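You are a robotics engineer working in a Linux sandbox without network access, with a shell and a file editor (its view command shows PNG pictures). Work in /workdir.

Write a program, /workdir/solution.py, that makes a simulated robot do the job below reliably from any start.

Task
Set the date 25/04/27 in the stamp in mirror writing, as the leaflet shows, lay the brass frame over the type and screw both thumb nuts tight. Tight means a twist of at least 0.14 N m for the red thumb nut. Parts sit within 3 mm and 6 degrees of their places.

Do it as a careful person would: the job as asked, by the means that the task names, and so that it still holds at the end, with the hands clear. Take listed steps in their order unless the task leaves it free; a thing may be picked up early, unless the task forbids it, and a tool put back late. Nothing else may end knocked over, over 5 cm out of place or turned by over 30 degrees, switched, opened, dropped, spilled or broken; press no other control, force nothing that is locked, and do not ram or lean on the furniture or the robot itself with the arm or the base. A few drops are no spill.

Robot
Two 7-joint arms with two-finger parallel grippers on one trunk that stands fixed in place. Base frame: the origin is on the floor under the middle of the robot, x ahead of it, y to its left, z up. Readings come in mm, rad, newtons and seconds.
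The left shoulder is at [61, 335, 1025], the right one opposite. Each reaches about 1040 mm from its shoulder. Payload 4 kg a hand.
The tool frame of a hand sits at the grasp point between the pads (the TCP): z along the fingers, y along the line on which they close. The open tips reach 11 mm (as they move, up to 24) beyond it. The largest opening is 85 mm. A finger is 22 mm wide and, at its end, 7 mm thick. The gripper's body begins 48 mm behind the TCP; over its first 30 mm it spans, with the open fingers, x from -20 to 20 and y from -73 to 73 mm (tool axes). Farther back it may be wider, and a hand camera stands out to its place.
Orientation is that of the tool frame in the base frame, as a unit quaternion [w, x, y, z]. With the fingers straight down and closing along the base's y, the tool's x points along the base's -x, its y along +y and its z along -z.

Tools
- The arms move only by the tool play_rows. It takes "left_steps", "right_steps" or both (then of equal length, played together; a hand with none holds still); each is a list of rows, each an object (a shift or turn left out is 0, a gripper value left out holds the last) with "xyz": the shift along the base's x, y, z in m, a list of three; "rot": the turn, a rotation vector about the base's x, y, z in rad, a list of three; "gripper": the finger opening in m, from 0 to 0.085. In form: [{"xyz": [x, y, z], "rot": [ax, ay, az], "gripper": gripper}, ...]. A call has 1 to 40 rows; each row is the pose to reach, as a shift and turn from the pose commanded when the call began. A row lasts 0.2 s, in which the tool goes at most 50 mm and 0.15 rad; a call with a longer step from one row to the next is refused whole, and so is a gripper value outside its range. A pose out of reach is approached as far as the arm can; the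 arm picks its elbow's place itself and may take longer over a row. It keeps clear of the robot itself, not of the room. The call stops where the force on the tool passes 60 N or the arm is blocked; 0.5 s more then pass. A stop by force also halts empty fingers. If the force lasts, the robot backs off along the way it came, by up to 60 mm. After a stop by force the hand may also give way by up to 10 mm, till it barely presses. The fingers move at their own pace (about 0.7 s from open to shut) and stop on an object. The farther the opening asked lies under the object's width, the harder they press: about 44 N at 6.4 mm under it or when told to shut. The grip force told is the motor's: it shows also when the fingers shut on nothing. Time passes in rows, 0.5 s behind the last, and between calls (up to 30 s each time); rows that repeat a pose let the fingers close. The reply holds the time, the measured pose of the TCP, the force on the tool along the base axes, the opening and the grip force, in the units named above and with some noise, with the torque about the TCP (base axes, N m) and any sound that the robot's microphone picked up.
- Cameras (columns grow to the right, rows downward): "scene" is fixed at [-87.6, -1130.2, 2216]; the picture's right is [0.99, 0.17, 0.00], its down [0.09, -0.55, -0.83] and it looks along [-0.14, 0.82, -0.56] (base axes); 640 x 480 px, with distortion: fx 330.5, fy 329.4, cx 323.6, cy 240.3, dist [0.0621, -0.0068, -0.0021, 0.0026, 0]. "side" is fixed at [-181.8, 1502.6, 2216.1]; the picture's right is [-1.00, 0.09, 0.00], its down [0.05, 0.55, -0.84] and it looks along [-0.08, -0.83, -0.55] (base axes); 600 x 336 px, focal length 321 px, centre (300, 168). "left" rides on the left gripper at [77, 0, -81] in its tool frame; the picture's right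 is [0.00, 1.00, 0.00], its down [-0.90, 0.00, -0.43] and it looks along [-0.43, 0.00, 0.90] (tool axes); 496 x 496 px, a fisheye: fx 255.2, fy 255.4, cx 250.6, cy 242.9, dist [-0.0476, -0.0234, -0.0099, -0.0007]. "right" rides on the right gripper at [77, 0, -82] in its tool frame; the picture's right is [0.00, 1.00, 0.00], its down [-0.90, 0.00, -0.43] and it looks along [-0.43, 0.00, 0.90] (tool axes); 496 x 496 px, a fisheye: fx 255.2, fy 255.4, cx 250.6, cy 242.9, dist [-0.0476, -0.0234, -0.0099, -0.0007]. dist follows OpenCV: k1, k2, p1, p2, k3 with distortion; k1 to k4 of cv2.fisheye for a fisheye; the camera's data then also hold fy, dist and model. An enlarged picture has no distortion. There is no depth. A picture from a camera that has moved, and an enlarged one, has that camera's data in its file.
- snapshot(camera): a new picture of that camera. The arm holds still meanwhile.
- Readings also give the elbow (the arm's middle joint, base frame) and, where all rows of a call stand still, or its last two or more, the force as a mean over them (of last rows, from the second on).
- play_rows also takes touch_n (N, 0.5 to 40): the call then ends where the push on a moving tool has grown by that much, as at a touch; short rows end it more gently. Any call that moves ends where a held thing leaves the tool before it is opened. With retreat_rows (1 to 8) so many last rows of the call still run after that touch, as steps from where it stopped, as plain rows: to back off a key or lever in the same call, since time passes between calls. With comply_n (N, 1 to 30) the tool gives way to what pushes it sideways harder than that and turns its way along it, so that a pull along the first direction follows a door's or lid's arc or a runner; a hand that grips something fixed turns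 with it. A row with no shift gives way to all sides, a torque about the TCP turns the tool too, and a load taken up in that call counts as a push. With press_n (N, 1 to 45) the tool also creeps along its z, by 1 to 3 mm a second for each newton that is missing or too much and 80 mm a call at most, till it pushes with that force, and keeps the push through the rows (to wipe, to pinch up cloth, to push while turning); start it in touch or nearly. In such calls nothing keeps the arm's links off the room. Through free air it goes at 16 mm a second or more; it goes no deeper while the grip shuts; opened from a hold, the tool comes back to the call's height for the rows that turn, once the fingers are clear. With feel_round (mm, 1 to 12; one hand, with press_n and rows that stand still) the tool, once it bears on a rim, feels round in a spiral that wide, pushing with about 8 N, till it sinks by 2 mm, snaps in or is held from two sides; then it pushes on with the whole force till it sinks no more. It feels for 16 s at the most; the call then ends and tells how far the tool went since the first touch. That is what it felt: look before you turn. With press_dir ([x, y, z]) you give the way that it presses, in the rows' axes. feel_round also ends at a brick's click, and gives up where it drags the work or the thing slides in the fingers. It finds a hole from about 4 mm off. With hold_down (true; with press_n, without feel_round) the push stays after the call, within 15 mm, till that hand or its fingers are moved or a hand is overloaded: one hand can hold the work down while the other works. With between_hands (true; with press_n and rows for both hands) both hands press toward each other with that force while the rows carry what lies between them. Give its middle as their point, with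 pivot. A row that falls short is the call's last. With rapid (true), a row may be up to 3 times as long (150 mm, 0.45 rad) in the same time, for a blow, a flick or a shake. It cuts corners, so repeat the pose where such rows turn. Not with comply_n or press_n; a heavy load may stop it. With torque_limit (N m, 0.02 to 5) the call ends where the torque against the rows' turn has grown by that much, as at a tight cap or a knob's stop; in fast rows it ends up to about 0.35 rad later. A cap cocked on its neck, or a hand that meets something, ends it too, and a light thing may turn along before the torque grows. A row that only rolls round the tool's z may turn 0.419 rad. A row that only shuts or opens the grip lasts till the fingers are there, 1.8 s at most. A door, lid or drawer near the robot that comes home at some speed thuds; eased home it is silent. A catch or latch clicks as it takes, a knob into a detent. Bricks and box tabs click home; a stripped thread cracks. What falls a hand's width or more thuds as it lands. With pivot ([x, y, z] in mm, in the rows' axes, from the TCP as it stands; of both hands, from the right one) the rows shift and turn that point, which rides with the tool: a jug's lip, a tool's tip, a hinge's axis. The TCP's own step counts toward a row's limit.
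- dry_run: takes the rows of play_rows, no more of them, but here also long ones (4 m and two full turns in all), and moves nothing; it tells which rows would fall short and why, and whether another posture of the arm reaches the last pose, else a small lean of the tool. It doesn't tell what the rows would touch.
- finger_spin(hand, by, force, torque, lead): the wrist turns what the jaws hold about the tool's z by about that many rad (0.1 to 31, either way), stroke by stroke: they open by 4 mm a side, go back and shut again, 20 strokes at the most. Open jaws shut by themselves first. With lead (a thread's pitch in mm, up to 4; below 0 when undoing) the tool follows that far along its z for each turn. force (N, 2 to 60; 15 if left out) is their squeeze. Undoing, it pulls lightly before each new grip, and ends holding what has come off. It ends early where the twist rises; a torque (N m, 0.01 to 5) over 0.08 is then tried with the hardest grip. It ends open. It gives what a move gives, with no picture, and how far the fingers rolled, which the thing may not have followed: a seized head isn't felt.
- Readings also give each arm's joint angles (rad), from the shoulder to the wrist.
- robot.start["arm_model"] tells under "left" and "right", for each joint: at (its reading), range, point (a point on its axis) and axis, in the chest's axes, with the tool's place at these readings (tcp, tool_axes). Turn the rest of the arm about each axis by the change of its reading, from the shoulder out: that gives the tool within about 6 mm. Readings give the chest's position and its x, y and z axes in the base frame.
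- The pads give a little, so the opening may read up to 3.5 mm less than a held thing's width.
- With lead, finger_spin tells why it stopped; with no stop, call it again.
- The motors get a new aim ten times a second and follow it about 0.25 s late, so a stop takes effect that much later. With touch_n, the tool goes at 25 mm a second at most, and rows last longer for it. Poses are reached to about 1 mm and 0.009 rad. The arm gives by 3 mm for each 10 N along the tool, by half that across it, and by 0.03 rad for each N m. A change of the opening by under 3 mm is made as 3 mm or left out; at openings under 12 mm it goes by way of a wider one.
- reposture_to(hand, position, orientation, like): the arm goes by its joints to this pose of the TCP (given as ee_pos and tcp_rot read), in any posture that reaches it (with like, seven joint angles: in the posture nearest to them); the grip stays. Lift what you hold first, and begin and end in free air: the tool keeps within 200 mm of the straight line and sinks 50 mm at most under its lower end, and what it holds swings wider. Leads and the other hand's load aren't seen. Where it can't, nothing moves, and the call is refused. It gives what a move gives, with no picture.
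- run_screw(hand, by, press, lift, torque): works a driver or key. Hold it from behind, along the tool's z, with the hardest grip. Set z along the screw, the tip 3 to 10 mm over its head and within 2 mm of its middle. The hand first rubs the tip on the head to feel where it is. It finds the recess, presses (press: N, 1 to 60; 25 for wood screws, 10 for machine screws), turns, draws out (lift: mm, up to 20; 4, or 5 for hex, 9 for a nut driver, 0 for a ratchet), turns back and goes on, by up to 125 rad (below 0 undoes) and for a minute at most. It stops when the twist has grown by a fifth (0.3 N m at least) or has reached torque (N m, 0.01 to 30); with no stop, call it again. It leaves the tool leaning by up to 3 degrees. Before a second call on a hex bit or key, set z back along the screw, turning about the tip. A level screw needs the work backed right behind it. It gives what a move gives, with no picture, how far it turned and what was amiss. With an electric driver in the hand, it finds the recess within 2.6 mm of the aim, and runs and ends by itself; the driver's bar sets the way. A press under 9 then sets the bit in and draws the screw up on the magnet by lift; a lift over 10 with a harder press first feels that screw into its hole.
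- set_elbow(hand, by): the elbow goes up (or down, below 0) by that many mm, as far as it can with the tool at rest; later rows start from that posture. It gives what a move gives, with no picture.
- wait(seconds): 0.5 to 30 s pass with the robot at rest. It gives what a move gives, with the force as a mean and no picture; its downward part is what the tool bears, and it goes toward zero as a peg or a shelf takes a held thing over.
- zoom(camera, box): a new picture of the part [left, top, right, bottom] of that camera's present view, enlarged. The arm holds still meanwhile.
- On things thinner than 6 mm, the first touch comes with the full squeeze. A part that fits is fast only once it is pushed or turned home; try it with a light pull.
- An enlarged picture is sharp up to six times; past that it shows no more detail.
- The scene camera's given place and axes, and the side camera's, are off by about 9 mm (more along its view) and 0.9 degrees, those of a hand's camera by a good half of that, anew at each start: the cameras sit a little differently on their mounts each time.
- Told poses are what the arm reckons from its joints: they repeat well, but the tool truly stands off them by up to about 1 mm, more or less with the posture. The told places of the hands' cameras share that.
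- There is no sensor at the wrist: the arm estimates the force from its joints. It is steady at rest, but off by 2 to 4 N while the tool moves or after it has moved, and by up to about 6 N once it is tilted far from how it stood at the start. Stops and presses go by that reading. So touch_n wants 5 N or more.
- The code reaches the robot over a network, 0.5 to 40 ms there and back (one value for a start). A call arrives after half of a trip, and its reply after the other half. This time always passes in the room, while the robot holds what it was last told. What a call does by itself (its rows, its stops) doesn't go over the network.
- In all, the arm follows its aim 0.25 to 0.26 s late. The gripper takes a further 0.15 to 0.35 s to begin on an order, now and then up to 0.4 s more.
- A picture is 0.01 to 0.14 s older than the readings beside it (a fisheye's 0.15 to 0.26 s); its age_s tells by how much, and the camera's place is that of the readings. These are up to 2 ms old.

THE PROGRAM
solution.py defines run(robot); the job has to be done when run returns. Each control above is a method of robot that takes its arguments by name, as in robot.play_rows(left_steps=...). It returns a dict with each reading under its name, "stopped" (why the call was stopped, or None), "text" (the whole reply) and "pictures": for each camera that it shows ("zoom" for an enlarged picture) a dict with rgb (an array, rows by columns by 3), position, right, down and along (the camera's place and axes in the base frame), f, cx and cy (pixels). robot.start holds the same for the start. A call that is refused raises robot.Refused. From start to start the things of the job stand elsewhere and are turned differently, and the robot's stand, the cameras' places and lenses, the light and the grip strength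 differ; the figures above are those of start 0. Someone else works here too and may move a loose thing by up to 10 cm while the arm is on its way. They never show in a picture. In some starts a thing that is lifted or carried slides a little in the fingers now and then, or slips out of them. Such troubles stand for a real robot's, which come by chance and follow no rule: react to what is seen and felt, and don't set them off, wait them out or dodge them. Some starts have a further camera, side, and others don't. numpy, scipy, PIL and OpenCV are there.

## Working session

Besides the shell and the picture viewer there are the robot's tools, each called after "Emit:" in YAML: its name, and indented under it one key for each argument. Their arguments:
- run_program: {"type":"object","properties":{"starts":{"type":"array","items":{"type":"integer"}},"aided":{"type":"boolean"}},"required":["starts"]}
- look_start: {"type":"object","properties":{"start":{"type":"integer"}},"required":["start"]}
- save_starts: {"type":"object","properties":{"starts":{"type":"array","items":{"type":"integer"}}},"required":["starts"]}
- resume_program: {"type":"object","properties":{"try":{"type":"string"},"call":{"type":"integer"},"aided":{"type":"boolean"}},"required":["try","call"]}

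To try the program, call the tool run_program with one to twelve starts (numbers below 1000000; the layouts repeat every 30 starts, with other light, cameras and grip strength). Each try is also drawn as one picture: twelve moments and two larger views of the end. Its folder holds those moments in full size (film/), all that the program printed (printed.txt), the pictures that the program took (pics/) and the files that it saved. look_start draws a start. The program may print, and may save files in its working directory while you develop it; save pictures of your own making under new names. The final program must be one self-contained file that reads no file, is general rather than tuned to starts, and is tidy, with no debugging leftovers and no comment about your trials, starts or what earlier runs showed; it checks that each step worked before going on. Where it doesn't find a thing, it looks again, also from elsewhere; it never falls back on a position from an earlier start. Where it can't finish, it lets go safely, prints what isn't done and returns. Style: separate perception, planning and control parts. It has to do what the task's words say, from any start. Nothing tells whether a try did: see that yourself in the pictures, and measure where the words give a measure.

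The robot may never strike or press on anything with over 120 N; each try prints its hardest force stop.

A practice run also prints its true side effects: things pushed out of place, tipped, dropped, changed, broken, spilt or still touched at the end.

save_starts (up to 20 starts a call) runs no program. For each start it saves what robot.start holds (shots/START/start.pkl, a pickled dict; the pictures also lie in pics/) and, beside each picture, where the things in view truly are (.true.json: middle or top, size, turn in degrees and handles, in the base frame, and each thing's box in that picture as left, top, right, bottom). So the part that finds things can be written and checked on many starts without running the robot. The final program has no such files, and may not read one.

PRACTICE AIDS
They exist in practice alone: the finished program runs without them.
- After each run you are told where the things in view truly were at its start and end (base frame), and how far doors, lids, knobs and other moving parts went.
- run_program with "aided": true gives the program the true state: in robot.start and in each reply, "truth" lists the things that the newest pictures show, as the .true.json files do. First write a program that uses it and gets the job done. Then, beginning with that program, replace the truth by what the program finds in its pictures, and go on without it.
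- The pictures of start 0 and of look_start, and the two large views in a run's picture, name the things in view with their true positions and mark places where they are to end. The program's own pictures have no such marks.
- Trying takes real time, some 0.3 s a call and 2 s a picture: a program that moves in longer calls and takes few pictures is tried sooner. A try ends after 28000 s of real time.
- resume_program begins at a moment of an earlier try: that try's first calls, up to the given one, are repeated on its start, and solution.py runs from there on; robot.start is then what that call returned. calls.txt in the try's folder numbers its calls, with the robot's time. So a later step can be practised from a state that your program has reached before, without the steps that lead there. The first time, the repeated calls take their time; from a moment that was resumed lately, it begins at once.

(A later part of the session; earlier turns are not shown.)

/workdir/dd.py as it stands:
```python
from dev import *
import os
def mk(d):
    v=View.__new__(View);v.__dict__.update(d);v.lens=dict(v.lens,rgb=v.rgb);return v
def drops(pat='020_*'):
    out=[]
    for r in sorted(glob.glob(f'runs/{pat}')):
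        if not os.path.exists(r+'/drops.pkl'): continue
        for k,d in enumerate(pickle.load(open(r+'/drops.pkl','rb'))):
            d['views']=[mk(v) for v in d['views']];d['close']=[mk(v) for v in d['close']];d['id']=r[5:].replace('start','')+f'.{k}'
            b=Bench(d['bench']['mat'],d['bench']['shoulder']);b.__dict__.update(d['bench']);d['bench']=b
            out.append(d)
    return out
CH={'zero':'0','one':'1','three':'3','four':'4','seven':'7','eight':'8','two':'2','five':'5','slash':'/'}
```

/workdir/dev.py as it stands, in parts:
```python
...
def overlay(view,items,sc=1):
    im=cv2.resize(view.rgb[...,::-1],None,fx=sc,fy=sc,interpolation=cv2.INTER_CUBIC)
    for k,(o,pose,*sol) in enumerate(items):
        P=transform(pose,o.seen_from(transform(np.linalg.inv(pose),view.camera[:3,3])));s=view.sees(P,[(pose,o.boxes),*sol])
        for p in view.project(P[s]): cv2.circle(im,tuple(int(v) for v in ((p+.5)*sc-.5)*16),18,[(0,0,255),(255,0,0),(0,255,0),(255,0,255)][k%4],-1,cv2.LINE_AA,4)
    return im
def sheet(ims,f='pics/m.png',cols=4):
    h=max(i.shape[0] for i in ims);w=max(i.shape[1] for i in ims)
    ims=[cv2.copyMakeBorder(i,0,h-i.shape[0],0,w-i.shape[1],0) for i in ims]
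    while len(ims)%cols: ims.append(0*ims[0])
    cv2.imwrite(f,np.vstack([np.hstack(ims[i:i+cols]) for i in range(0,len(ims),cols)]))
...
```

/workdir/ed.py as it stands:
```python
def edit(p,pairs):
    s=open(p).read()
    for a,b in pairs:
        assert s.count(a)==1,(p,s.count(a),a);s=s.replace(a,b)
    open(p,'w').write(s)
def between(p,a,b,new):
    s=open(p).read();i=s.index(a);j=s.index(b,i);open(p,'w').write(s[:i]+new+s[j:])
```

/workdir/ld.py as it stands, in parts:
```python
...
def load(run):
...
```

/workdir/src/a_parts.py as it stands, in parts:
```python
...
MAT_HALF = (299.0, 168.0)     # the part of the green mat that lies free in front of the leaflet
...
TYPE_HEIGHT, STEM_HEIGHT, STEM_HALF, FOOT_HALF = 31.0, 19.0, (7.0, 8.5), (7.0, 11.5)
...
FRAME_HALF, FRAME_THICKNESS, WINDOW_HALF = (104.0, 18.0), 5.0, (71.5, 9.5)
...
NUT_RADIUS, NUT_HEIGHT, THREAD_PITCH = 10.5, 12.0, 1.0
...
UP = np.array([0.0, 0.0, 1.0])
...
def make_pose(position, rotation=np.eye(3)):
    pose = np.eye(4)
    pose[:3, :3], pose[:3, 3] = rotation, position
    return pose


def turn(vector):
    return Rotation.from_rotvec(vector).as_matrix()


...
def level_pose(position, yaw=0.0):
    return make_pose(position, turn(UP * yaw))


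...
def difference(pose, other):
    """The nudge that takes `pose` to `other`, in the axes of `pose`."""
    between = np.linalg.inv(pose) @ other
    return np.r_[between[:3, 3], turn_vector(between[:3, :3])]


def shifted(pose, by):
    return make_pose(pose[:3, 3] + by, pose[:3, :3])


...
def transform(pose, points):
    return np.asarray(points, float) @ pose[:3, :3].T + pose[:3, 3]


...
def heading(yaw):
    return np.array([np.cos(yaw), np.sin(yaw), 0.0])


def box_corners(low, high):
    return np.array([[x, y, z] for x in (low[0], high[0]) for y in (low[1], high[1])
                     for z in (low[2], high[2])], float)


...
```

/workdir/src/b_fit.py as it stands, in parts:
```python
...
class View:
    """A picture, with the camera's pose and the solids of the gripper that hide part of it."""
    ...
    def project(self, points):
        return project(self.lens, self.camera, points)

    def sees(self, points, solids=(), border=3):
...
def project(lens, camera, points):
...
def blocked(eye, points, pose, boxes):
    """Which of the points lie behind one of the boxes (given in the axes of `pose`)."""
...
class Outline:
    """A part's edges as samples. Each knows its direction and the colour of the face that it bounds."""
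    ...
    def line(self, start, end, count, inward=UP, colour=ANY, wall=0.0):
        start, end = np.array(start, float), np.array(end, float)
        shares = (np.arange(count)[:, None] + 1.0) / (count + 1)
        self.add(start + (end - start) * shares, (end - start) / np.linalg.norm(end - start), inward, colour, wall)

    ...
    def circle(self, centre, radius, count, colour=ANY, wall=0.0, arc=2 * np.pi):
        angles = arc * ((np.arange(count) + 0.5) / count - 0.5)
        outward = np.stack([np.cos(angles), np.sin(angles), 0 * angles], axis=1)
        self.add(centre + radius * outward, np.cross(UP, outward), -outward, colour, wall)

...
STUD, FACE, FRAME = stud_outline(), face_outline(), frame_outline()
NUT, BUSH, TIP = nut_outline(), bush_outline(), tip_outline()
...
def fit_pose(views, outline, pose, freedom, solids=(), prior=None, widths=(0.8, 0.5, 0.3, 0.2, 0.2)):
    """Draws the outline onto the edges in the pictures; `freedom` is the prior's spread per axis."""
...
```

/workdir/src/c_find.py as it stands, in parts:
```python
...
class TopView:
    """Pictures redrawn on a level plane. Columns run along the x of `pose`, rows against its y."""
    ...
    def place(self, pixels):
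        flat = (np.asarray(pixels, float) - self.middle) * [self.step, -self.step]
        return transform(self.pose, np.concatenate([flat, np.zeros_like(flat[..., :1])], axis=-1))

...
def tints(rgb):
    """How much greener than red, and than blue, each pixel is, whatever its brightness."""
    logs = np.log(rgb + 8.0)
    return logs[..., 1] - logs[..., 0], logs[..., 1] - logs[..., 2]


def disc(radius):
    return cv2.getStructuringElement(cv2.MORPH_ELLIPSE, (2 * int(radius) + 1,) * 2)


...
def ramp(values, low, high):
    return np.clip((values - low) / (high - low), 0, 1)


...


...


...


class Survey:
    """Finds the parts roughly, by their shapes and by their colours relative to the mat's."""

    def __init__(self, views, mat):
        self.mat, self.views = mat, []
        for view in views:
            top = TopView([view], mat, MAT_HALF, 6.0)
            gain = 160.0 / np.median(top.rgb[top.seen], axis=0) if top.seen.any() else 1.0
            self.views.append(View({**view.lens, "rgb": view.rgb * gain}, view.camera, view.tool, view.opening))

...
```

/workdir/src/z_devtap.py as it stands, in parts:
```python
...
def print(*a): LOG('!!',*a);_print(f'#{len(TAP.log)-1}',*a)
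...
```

View /workdir/pics/m.png

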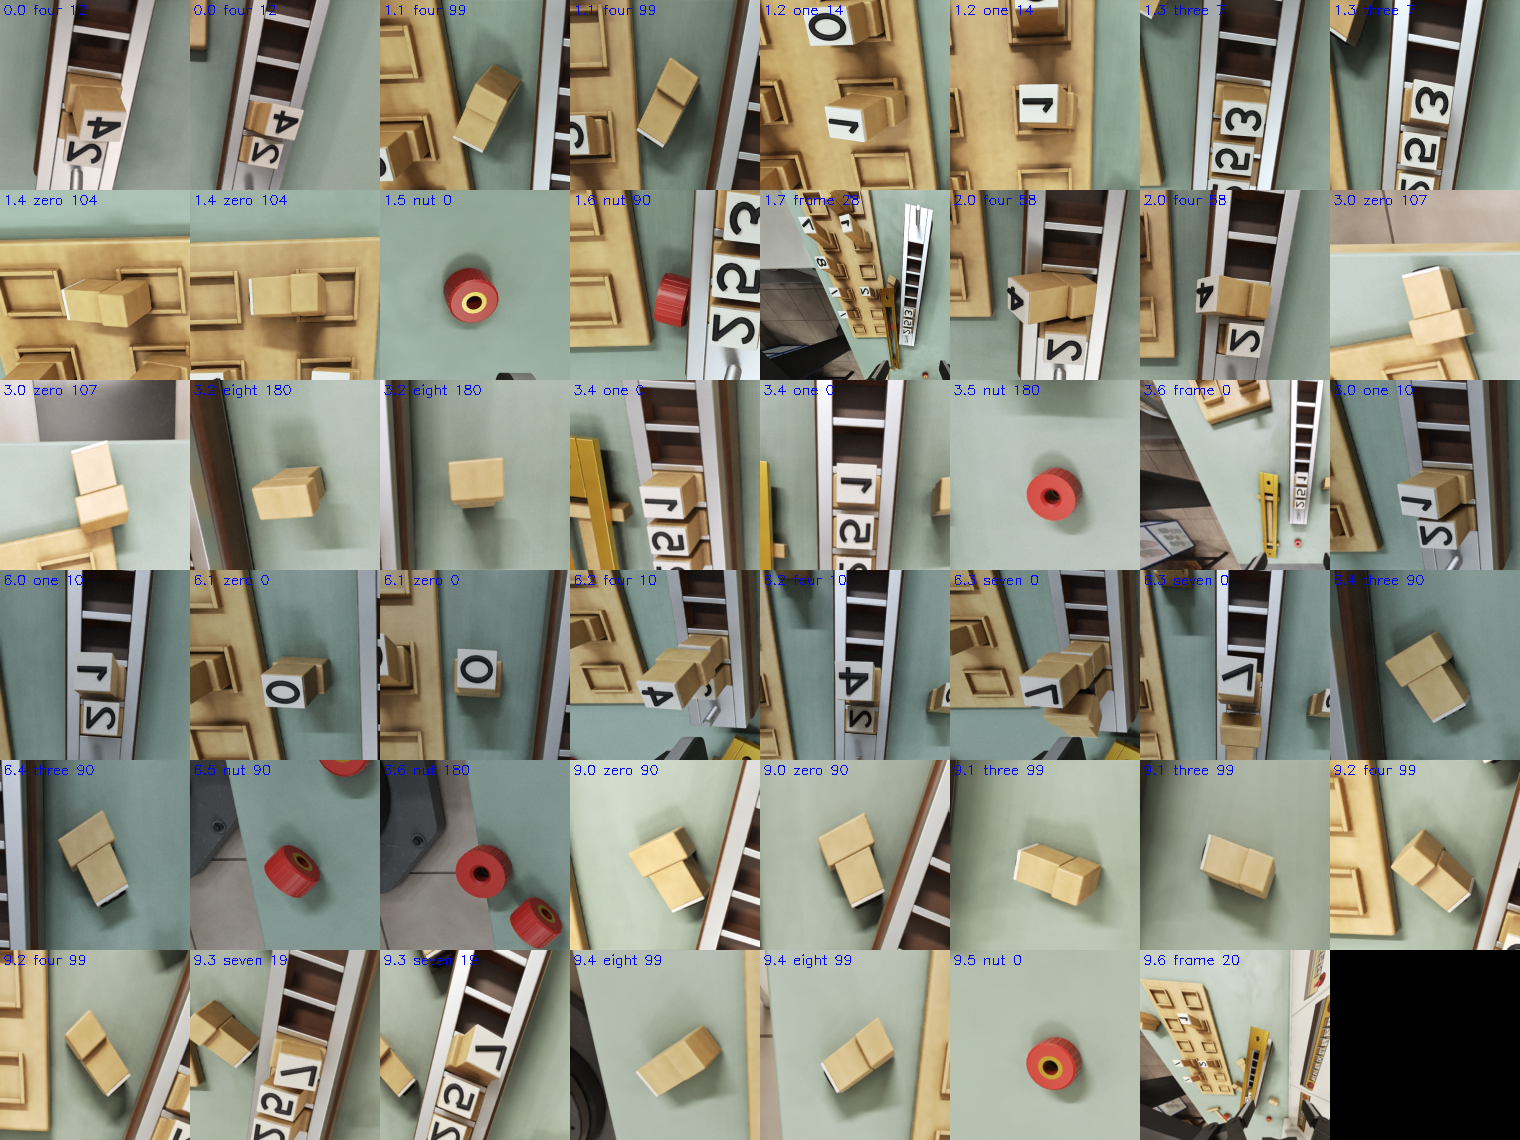

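```bash
cd /workdir && python3 - <<'E'
import pickle,numpy as np
s=pickle.load(open('shots/0/start.pkl','rb'))
print(np.round(s['arm_model']['left']['range'],2).tolist());print(np.round(s['arm_model']['right']['range'],2).tolist())
print(np.round(s['arm_model']['left']['point']).tolist())
E
cat > src/d_stray.py <<'E'
# ======================================================================================
# Perception: parts that have fallen and may lie any way up
# ======================================================================================

class Body:
    """A part as it looks from any side: its edges, and spots that have its colour (1) or have not (-1)."""

    def __init__(self, colour, middle, boxes, turns, step):
        self.colour, self.middle, self.turns, self.step = colour, np.array(middle, float), turns, step
        self.outline = Outline(boxes)
        self.spots, self.signs = np.zeros((0, 3)), np.zeros(0)

    def paint(self, spots, sign):
        self.spots = np.vstack([self.spots, spots])
        self.signs = np.r_[self.signs, np.full(len(spots), sign)]

    def block(self, low, high, spacing):
        corners = box_corners(low, high)
        for index, start in enumerate(corners):
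            for end in corners[index + 1:]:
                if np.count_nonzero(end - start) == 1:
                    self.outline.line(start, end, int(np.linalg.norm(end - start) / spacing))


def all_turns(spacing, spins=(0.0,)):
    """Rotations that point a part's z every way, each with these spins about it."""
    return [turn(UP * yaw) @ turn([0, tilt, 0]) @ turn(UP * spin)
            for tilt in np.linspace(0, np.pi, int(np.pi / spacing) + 1)
            for yaw in np.linspace(0, 2 * np.pi, int(2 * np.pi * np.sin(tilt) / spacing) + 1, endpoint=False)
            for spin in spins]


def ring(radius, height, count):
    return np.array([radius * heading(yaw) + height * UP for yaw in np.arange(count) * 2 * np.pi / count])


def type_body():
    (a, b), foot = STEM_HALF, FOOT_HALF[1]
    body = Body(wooden, (0, 0, -TYPE_HEIGHT / 2), FACE.boxes, all_turns(0.2, np.arange(12) * np.pi / 12), 1.0)
    body.block((-a, -b, -STEM_HEIGHT), (a, b, 0), 3.0)
    body.block((-a, -foot, -TYPE_HEIGHT), (a, foot, -STEM_HEIGHT), 3.0)
    for low, high, sign in (((-a, -5, -14), (a, 5, -5), 1), ((-4, -b, -14), (4, b, -5), 1),
                            ((-a, -7, -28), (a, 7, -22), 1), ((-4, -foot, -28), (4, foot, -22), 1)):
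        body.paint(box_corners(low, high), sign)
    body.paint(ring(5.0, -TYPE_HEIGHT, 4), 1)
    body.paint(np.vstack([ring(3.0, 0, 4), ring(6.0, 0, 8)]), -1)
    return body


def nut_body():
    body = Body(painted, (0, 0, -NUT_HEIGHT / 2), NUT.boxes, all_turns(0.2), 0.7)
    for radius, height, count in ((10.4, -0.5, 24), (10.4, 0.4 - NUT_HEIGHT, 24), (5.2, 0, 12), (3.3, 0, 8),
                                  (3.5, -NUT_HEIGHT, 8)):
        body.outline.circle((0, 0, height), radius, count)
    body.paint(np.vstack([ring(8.0, 0, 8), ring(8.0, -NUT_HEIGHT, 8), ring(10.4, -3, 10), ring(10.4, -9, 10),
                          ring(4.6, -NUT_HEIGHT, 12)]), 1)
    body.paint(ring(4.3, 0, 12), -1)
    return body


def frame_body():
    """The frame is long and flat: it lies near level, and its heading is known roughly beforehand."""
    turns = [turn(UP * yaw) @ turn([0, pitch, 0]) @ turn([roll, 0, 0]) for yaw in np.linspace(-0.2, 0.2, 11)
             for pitch in np.linspace(-0.4, 0.4, 17) for roll in np.linspace(-0.8, 0.8, 9)]
    body = Body(brassy, (0, 0, -FRAME_THICKNESS / 2), FRAME.boxes, turns, 1.5)
    body.outline = FRAME
    for y in (-14, 14):
        body.paint([(x, y, 0) for x in np.linspace(-96, 96, 16)], 1)
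    return body


TYPE_BODY, NUT_BODY, FRAME_BODY = type_body(), nut_body(), frame_body()


class Evidence:
    """One picture as maps of edges by their direction, and of colour, on a plane that faces the camera."""
    DIRECTIONS = 12

    def __init__(self, view, body, centre, shifts):
        self.eye, self.body, self.centre = view.camera[:3, 3], body, centre
        self.plane = make_pose(centre, Rotation.align_vectors([self.eye - centre], [UP])[0].as_matrix())
        self.cells = np.rint(self.flatten(centre + shifts)).astype(int)
        self.span = np.abs(self.cells).max()
        half = (self.span + 2) * body.step + 1.4 * np.linalg.norm(body.outline.points - body.middle, axis=1).max()
        top = TopView([view], self.plane, (half, half), body.step)
        slopes = np.gradient(np.sqrt(top.rgb + 4), axis=(1, 0))
        across = [np.linalg.norm(slopes[0] * np.sin(angle) - slopes[1] * np.cos(angle), axis=2)
                  for angle in np.arange(self.DIRECTIONS) * np.pi / self.DIRECTIONS]
        edges = (np.array(across) - np.roll(across, self.DIRECTIONS // 2, axis=0)).clip(0)
        maps = [cv2.GaussianBlur(cv2.dilate(edge / (edge + 0.3), disc(1)), (0, 0), 0.8) - 0.3 for edge in edges]
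        colour = body.colour(top.rgb) - 0.5
        maps = (np.array([*maps, colour, -colour]) * cv2.erode(top.seen.astype(np.uint8), disc(2))).astype(np.float32)
        self.windows = np.lib.stride_tricks.sliding_window_view(maps, (2 * self.span + 1,) * 2, axis=(1, 2))
        self.corner = top.middle - self.span

    def flatten(self, points):
        """Where points appear on the plane, in pixels from its middle."""
        local = (points - self.centre) @ self.plane[:3, :3]
        return local[:, :2] / [self.body.step, -self.body.step] / (
            1 - local[:, 2:] / np.linalg.norm(self.eye - self.centre))

    def scores(self, pose):
        """How well the picture shows the part at this pose, moved by each of the shifts."""
        body, outline = self.body, self.body.outline
        points = transform(pose, np.vstack([outline.points, body.spots]))
        pixels, edges = self.flatten(points), len(outline.points)
        along = self.flatten(points[:edges] + outline.tangents @ pose[:3, :3].T) - pixels[:edges]
        layers = np.r_[np.rint(np.arctan2(along[:, 1], along[:, 0]) / np.pi * self.DIRECTIONS) % self.DIRECTIONS,
                       self.DIRECTIONS + (body.signs < 0)]
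        seen = ~blocked(self.eye, points, pose, outline.boxes)
        columns, rows = np.rint(pixels[seen] + self.corner).astype(int).T
        total = self.windows[layers[seen].astype(int), rows, columns].sum(axis=0)
        return total[self.cells[:, 1] + self.span, self.cells[:, 0] + self.span]


def colour_match(views, body, pose, solids):
    """For the spots that should have the part's colour, and for those that should not: the share that agree."""
    agree, signs = [], []
    for view in views:
        points = transform(pose, body.spots)
        seen = view.sees(points, [*solids, (pose, body.outline.boxes)])
        columns, rows = np.rint(view.project(points[seen])).astype(int).T
        agree.extend(0.5 + (body.colour(view.rgb[rows, columns]) - 0.5) * body.signs[seen])
        signs.extend(body.signs[seen])
    return np.array(agree), np.array(signs)


def search_body(views, body, place, reach, solids, taken=()):
    """The best fit of a part whose middle lies within `reach` of this place and away from those `taken`."""
    centre = place[:3, 3]
    shifts = np.stack(np.meshgrid(*(np.arange(-extent, extent + 0.1, 1.5 * body.step) for extent in reach)),
                      axis=-1).reshape(-1, 3) @ place[:3, :3].T
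    for other in taken:
        shifts = shifts[np.linalg.norm(centre + shifts - other, axis=1) > 12]
    evidence, guesses = [Evidence(view, body, centre, shifts) for view in views], []
    for rotation in place[:3, :3] @ body.turns:
        pose = make_pose(centre, rotation) @ make_pose(-body.middle)
        scores = sum(one.scores(pose) for one in evidence)
        guesses.append((scores.max(), shifted(pose, shifts[scores.argmax()])))
    tried, fits = [], []
    for score, pose in sorted(guesses, key=lambda guess: -guess[0]):
        if len(tried) < 16 and all(np.linalg.norm(difference(pose, other) / [6, 6, 6, 0.4, 0.4, 0.4]) > 1 for other in tried):
            tried.append(pose)
            fit = fit_pose(views, body.outline, pose, [5, 5, 5, 0.3, 0.3, 0.3], solids,
                           widths=np.array([1.6, 1.3, 1.0, 0.7, 0.5, 0.3, 0.3]) * max(1, body.step))
            agree, signs = colour_match(views, body, fit.pose, solids)
            fit.coarse, fit.agree, fit.signs = score, agree, signs
            fit.merit = fit.count * (fit.quality - 0.4) + np.sum(2 * agree - 1)
            fits.append(fit)
    return fits
E
python3 - <<'E'
from ed import *
edit('src/c_find.py',[('''class Survey:
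''','''def wooden(rgb):
    """How surely a pixel shows wood; this and the next two want colours relative to the mat's."""
    over_red, over_blue = tints(rgb)
    return ramp(np.minimum(-over_red, over_blue), 0.06, 0.14)


def brassy(rgb):
    over_red, over_blue = tints(rgb)
    return ramp(over_blue + 0.7 * over_red, 0.12, 0.35)


def painted(rgb):
    over_red, over_blue = tints(rgb)
    return ramp(-over_red - np.maximum(over_blue, 0), 0.2, 0.5)


class Survey:
''')])
E
cat > t35.py <<'E'
from dd import *
import time
D=[d for d in drops(sys.argv[2] if len(sys.argv)>2 else '020_*') if d['close']]
sel=sys.argv[1].split(',') if len(sys.argv)>1 and sys.argv[1]!='all' else None
rng=np.random.default_rng(0);ims=[]
for d in D:
    if sel and d['id'][4:] not in sel or d['name']=='frame': continue
    b=d['bench'];t=d['new'][0];body=NUT_BODY if d['name']=='nut' else TYPE_BODY
    g=[]
    for v in d['views']:
        top=TopView([v],b.mat,MAT_HALF,6.0);g.append(160/np.median(top.rgb[top.seen],axis=0))
    gain=np.median(g,axis=0)
    views=[View({**v.lens,'rgb':v.rgb*gain},v.camera,v.tool,v.opening) for v in d['close']]
    c=np.array(t['centre']);place=level_pose(c+rng.uniform(-1,1,3)*[10,10,6])
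    taken=[np.array(x['centre']) for k,x in d['T'].items() if ('type' in k[0] and 'rack' not in k[0] or 'nut' in k[0]) and x is not t and np.linalg.norm(c-x['centre'])>3]
    solids=[(b.holder,[((-104,-22,-33),(104,22,-.5))])]
    t0=time.time();fits=search_body(views,body,place,(20,20,14),solids,taken);dt=time.time()-t0
    fits.sort(key=lambda f:-f.merit);f=fits[0]
    def desc(f): return f"e={np.linalg.norm(transform(f.pose,body.middle)-c):.1f} tilt={np.degrees(np.arccos(f.pose[2,2])):.0f} q={f.quality:.2f} n={f.count} col={f.agree[f.signs>0].mean():.2f}/{f.agree[f.signs<0].mean() if (f.signs<0).any() else -1:.2f} m={f.merit:.0f} c={f.coarse:.0f}"
    other=[x for x in fits if np.linalg.norm(x.pose[:3,3]-f.pose[:3,3])>4]
    print(d['id'][4:],d['name'],t['tilt'],desc(f),'| 2nd',f'{other[0].merit:.0f}' if other else '',f'{dt:.0f}s',flush=True)
    im=cv2.resize(overlay(d['close'][0],[(body.outline,f.pose)]),(300,300),interpolation=cv2.INTER_AREA);cv2.putText(im,d['id'][4:],(3,14),0,.5,(255,0,0),1);ims.append(im)
sheet(ims,cols=min(6,len(ims)))
E
timeout 560 python3 t35.py all
```

```text
[[-3.05, 3.05], [-2.2, 2.2], [-3.05, 3.05], [0.03, 2.53], [-3.05, 3.05], [-2.04, 2.04], [-3.05, 3.05]]
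[[-3.05, 3.05], [-2.2, 2.2], [-3.05, 3.05], [0.03, 2.53], [-3.05, 3.05], [-2.04, 2.04], [-3.05, 3.05]]
[[60.0, 330.0, -128.0], [61.0, 335.0, 0.0], [100.0, 334.0, 207.0], [141.0, 320.0, 413.0], [334.0, 390.0, 379.0], [431.0, 429.0, 362.0], [432.0, 429.0, 195.0]]
0.0 four 12 e=1.6 tilt=12 q=0.72 n=204 col=0.84/1.00 m=130 c=157 | 2nd 79 5s
1.1 four 99 e=0.8 tilt=97 q=0.66 n=262 col=0.98/0.94 m=138 c=149 | 2nd 87 5s
1.2 one 14 e=0.8 tilt=14 q=0.60 n=247 col=0.96/0.99 m=133 c=159 | 2nd 62 5s
1.3 three 7 e=0.9 tilt=5 q=0.66 n=201 col=0.82/1.00 m=117 c=153 | 2nd 87 5s
1.4 zero 104 e=1.4 tilt=104 q=0.85 n=241 col=1.00/0.80 m=173 c=154 | 2nd 85 5s
1.5 nut 0 e=2.4 tilt=4 q=0.57 n=178 col=0.93/1.00 m=134 c=145 | 2nd 82 2s
1.6 nut 90 e=0.8 tilt=95 q=0.61 n=146 col=0.90/0.00 m=105 c=127 | 2nd 92 2s
2.0 four 58 e=1.1 tilt=54 q=0.63 n=217 col=0.97/0.98 m=126 c=155 | 2nd 83 5s
3.0 zero 107 e=2.4 tilt=107 q=0.74 n=257 col=0.70/1.00 m=128 c=136 | 2nd 71 5s
3.2 eight 180 e=0.5 tilt=180 q=0.77 n=216 col=0.98/-1.00 m=134 c=111 | 2nd 39 5s
3.4 one 0 e=1.4 tilt=2 q=0.72 n=173 col=0.88/1.00 m=110 c=146 | 2nd 54 5s
3.5 nut 180 e=1.7 tilt=178 q=0.67 n=144 col=0.91/-1.00 m=132 c=116 | 2nd 84 2s
6.0 one 10 e=2.4 tilt=4 q=0.57 n=192 col=0.85/1.00 m=95 c=143 | 2nd 61 5s
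6.1 zero 0 e=0.5 tilt=0 q=0.86 n=250 col=0.91/1.00 m=193 c=159 | 2nd 69 6s
6.2 four 10 e=0.6 tilt=9 q=0.81 n=243 col=0.87/1.00 m=172 c=139 | 2nd 69 6s
6.3 seven 0 e=0.9 tilt=2 q=0.64 n=248 col=0.89/1.00 m=135 c=149 | 2nd 86 6s
6.4 three 90 e=1.0 tilt=87 q=0.79 n=262 col=0.94/0.97 m=174 c=145 | 2nd 114 7s
6.5 nut 90 e=1.1 tilt=92 q=0.71 n=197 col=0.87/0.15 m=132 c=111 | 2nd 122 2s
6.6 nut 180 e=1.0 tilt=179 q=0.78 n=149 col=0.99/-1.00 m=167 c=127 | 2nd 89 3s
9.0 zero 90 e=0.3 tilt=87 q=0.69 n=249 col=0.82/0.91 m=125 c=164 | 2nd 52 8s
9.1 three 99 e=1.5 tilt=102 q=0.70 n=243 col=0.98/0.90 m=141 c=130 | 2nd 68 6s
9.2 four 99 e=0.3 tilt=98 q=0.80 n=258 col=0.97/1.00 m=172 c=145 | 2nd 79 6s
9.3 seven 19 e=1.1 tilt=20 q=0.69 n=223 col=0.84/1.00 m=134 c=152 | 2nd 60 5s
9.4 eight 99 e=1.1 tilt=99 q=0.69 n=246 col=0.95/1.00 m=139 c=133 | 2nd 81 6s
9.5 nut 0 e=1.2 tilt=0 q=0.84 n=186 col=0.90/1.00 m=180 c=146 | 2nd 81 2s
```

View /workdir/pics/m.png

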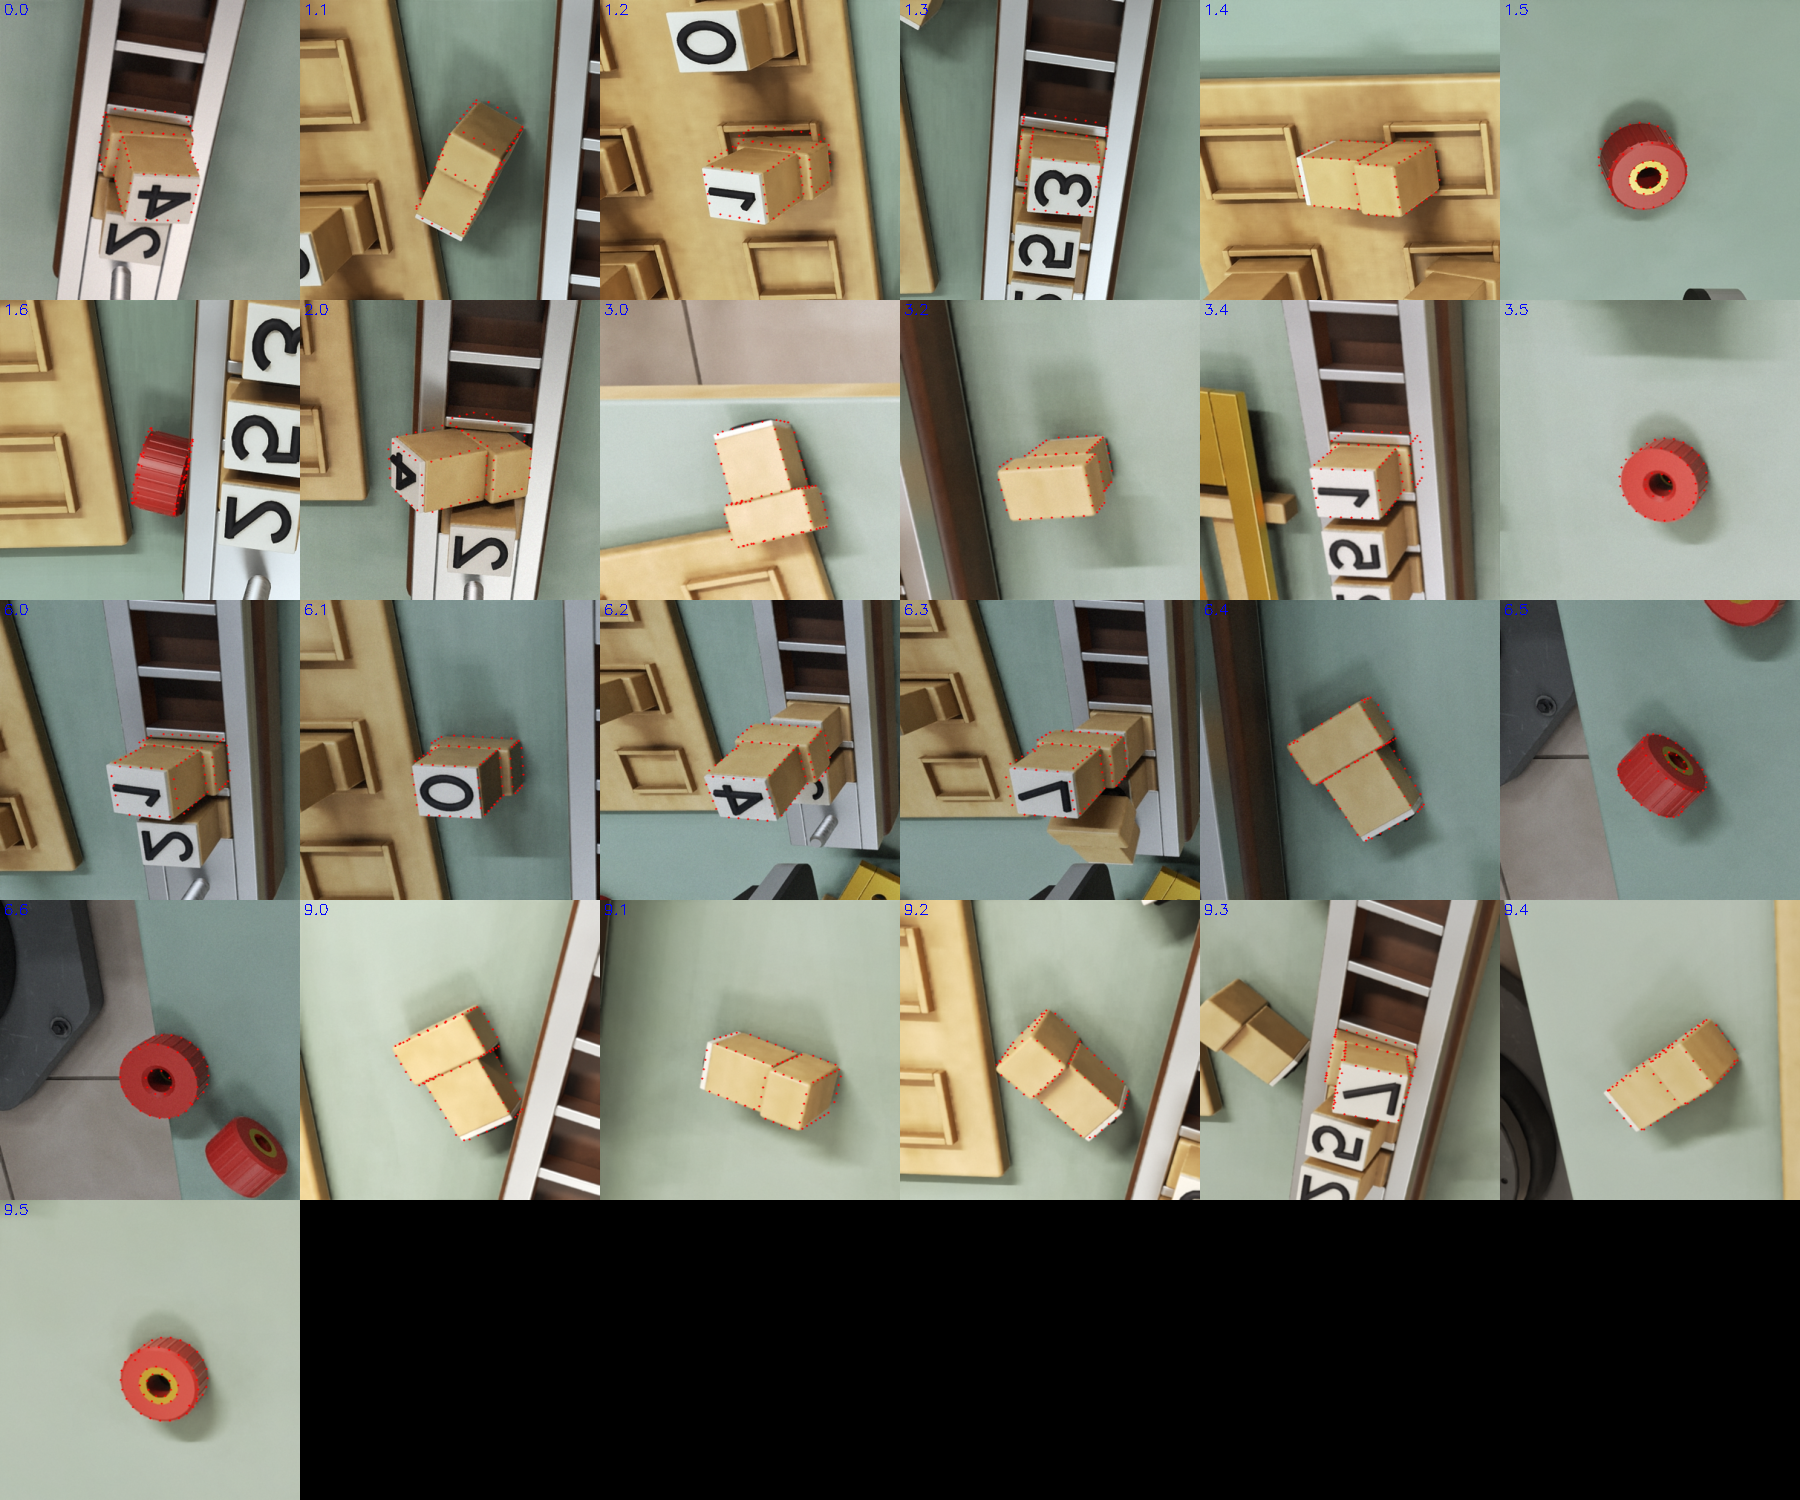

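```bash
cd /workdir && cp -r src src_020 && grep -ho '"name": "type rack"[^}]*' shots/*/pics/*.true.json | head -1; grep -h -A2 "> pick_frame" runs/019_*/log.txt | head -0; for r in runs/019_* runs/012_*; do awk '/> pick_frame/{f=1} f&&/fit.* FRAME/{print;f=0}' $r/log.txt; done | sed 's/.* d //' | awk '{print $(NF-1), $0}' | sort | cut -c1-70 | sed -n '1,6p;$p'; for r in runs/019_* runs/012_*; do awk '/> pick_nut/{f=1} f&&/fit.* NUT/{print;f=0}' $r/log.txt; done | awk '{print $(NF-1)}' | sort | sed -n '1,5p;$p' | xargs;  for r in runs/019_*; do awk '/> pick_type/{f=1} f&&/fit.* TYPE/{print;f=0}' $r/log.txt; done | awk '{print $(NF-1)}' | sort | sed -n '1,5p;$p' | xargs
```

```text
"name": "type rack", "centre": [641.0, 353.0, 726.0], "size": [236.0, 108.0, 12.0], "yaw": -89.0, "tilt": 0, "foot_top_z": [720.0, 732.0], "box": [75, 248, 195, 306]
q=0.64 [ 2.14  0.14 -2.31  0.    0.   -0.4 ] q=0.64 n=158
q=0.70 [ 1.86 -0.44 -3.13 -0.    0.   -0.56] q=0.70 n=158
q=0.71 [ 4.65  0.08 -3.91 -0.   -0.    0.95] q=0.71 n=154
q=0.73 [-2.07 -0.54  0.21  0.   -0.   -0.94] q=0.73 n=158
q=0.77 [ 3.17  0.08 -0.28 -0.   -0.   -0.42] q=0.77 n=154
q=0.78 [ 0.6  -0.61 -0.18  0.    0.   -0.65] q=0.78 n=158
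q=0.94 [ 0.48  1.84 -0.01 -0.   -0.    0.76] q=0.94 n=158
q=0.67 q=0.70 q=0.70 q=0.72 q=0.72 q=1.00
q=0.67 q=0.68 q=0.68 q=0.70 q=0.70 q=0.91
```

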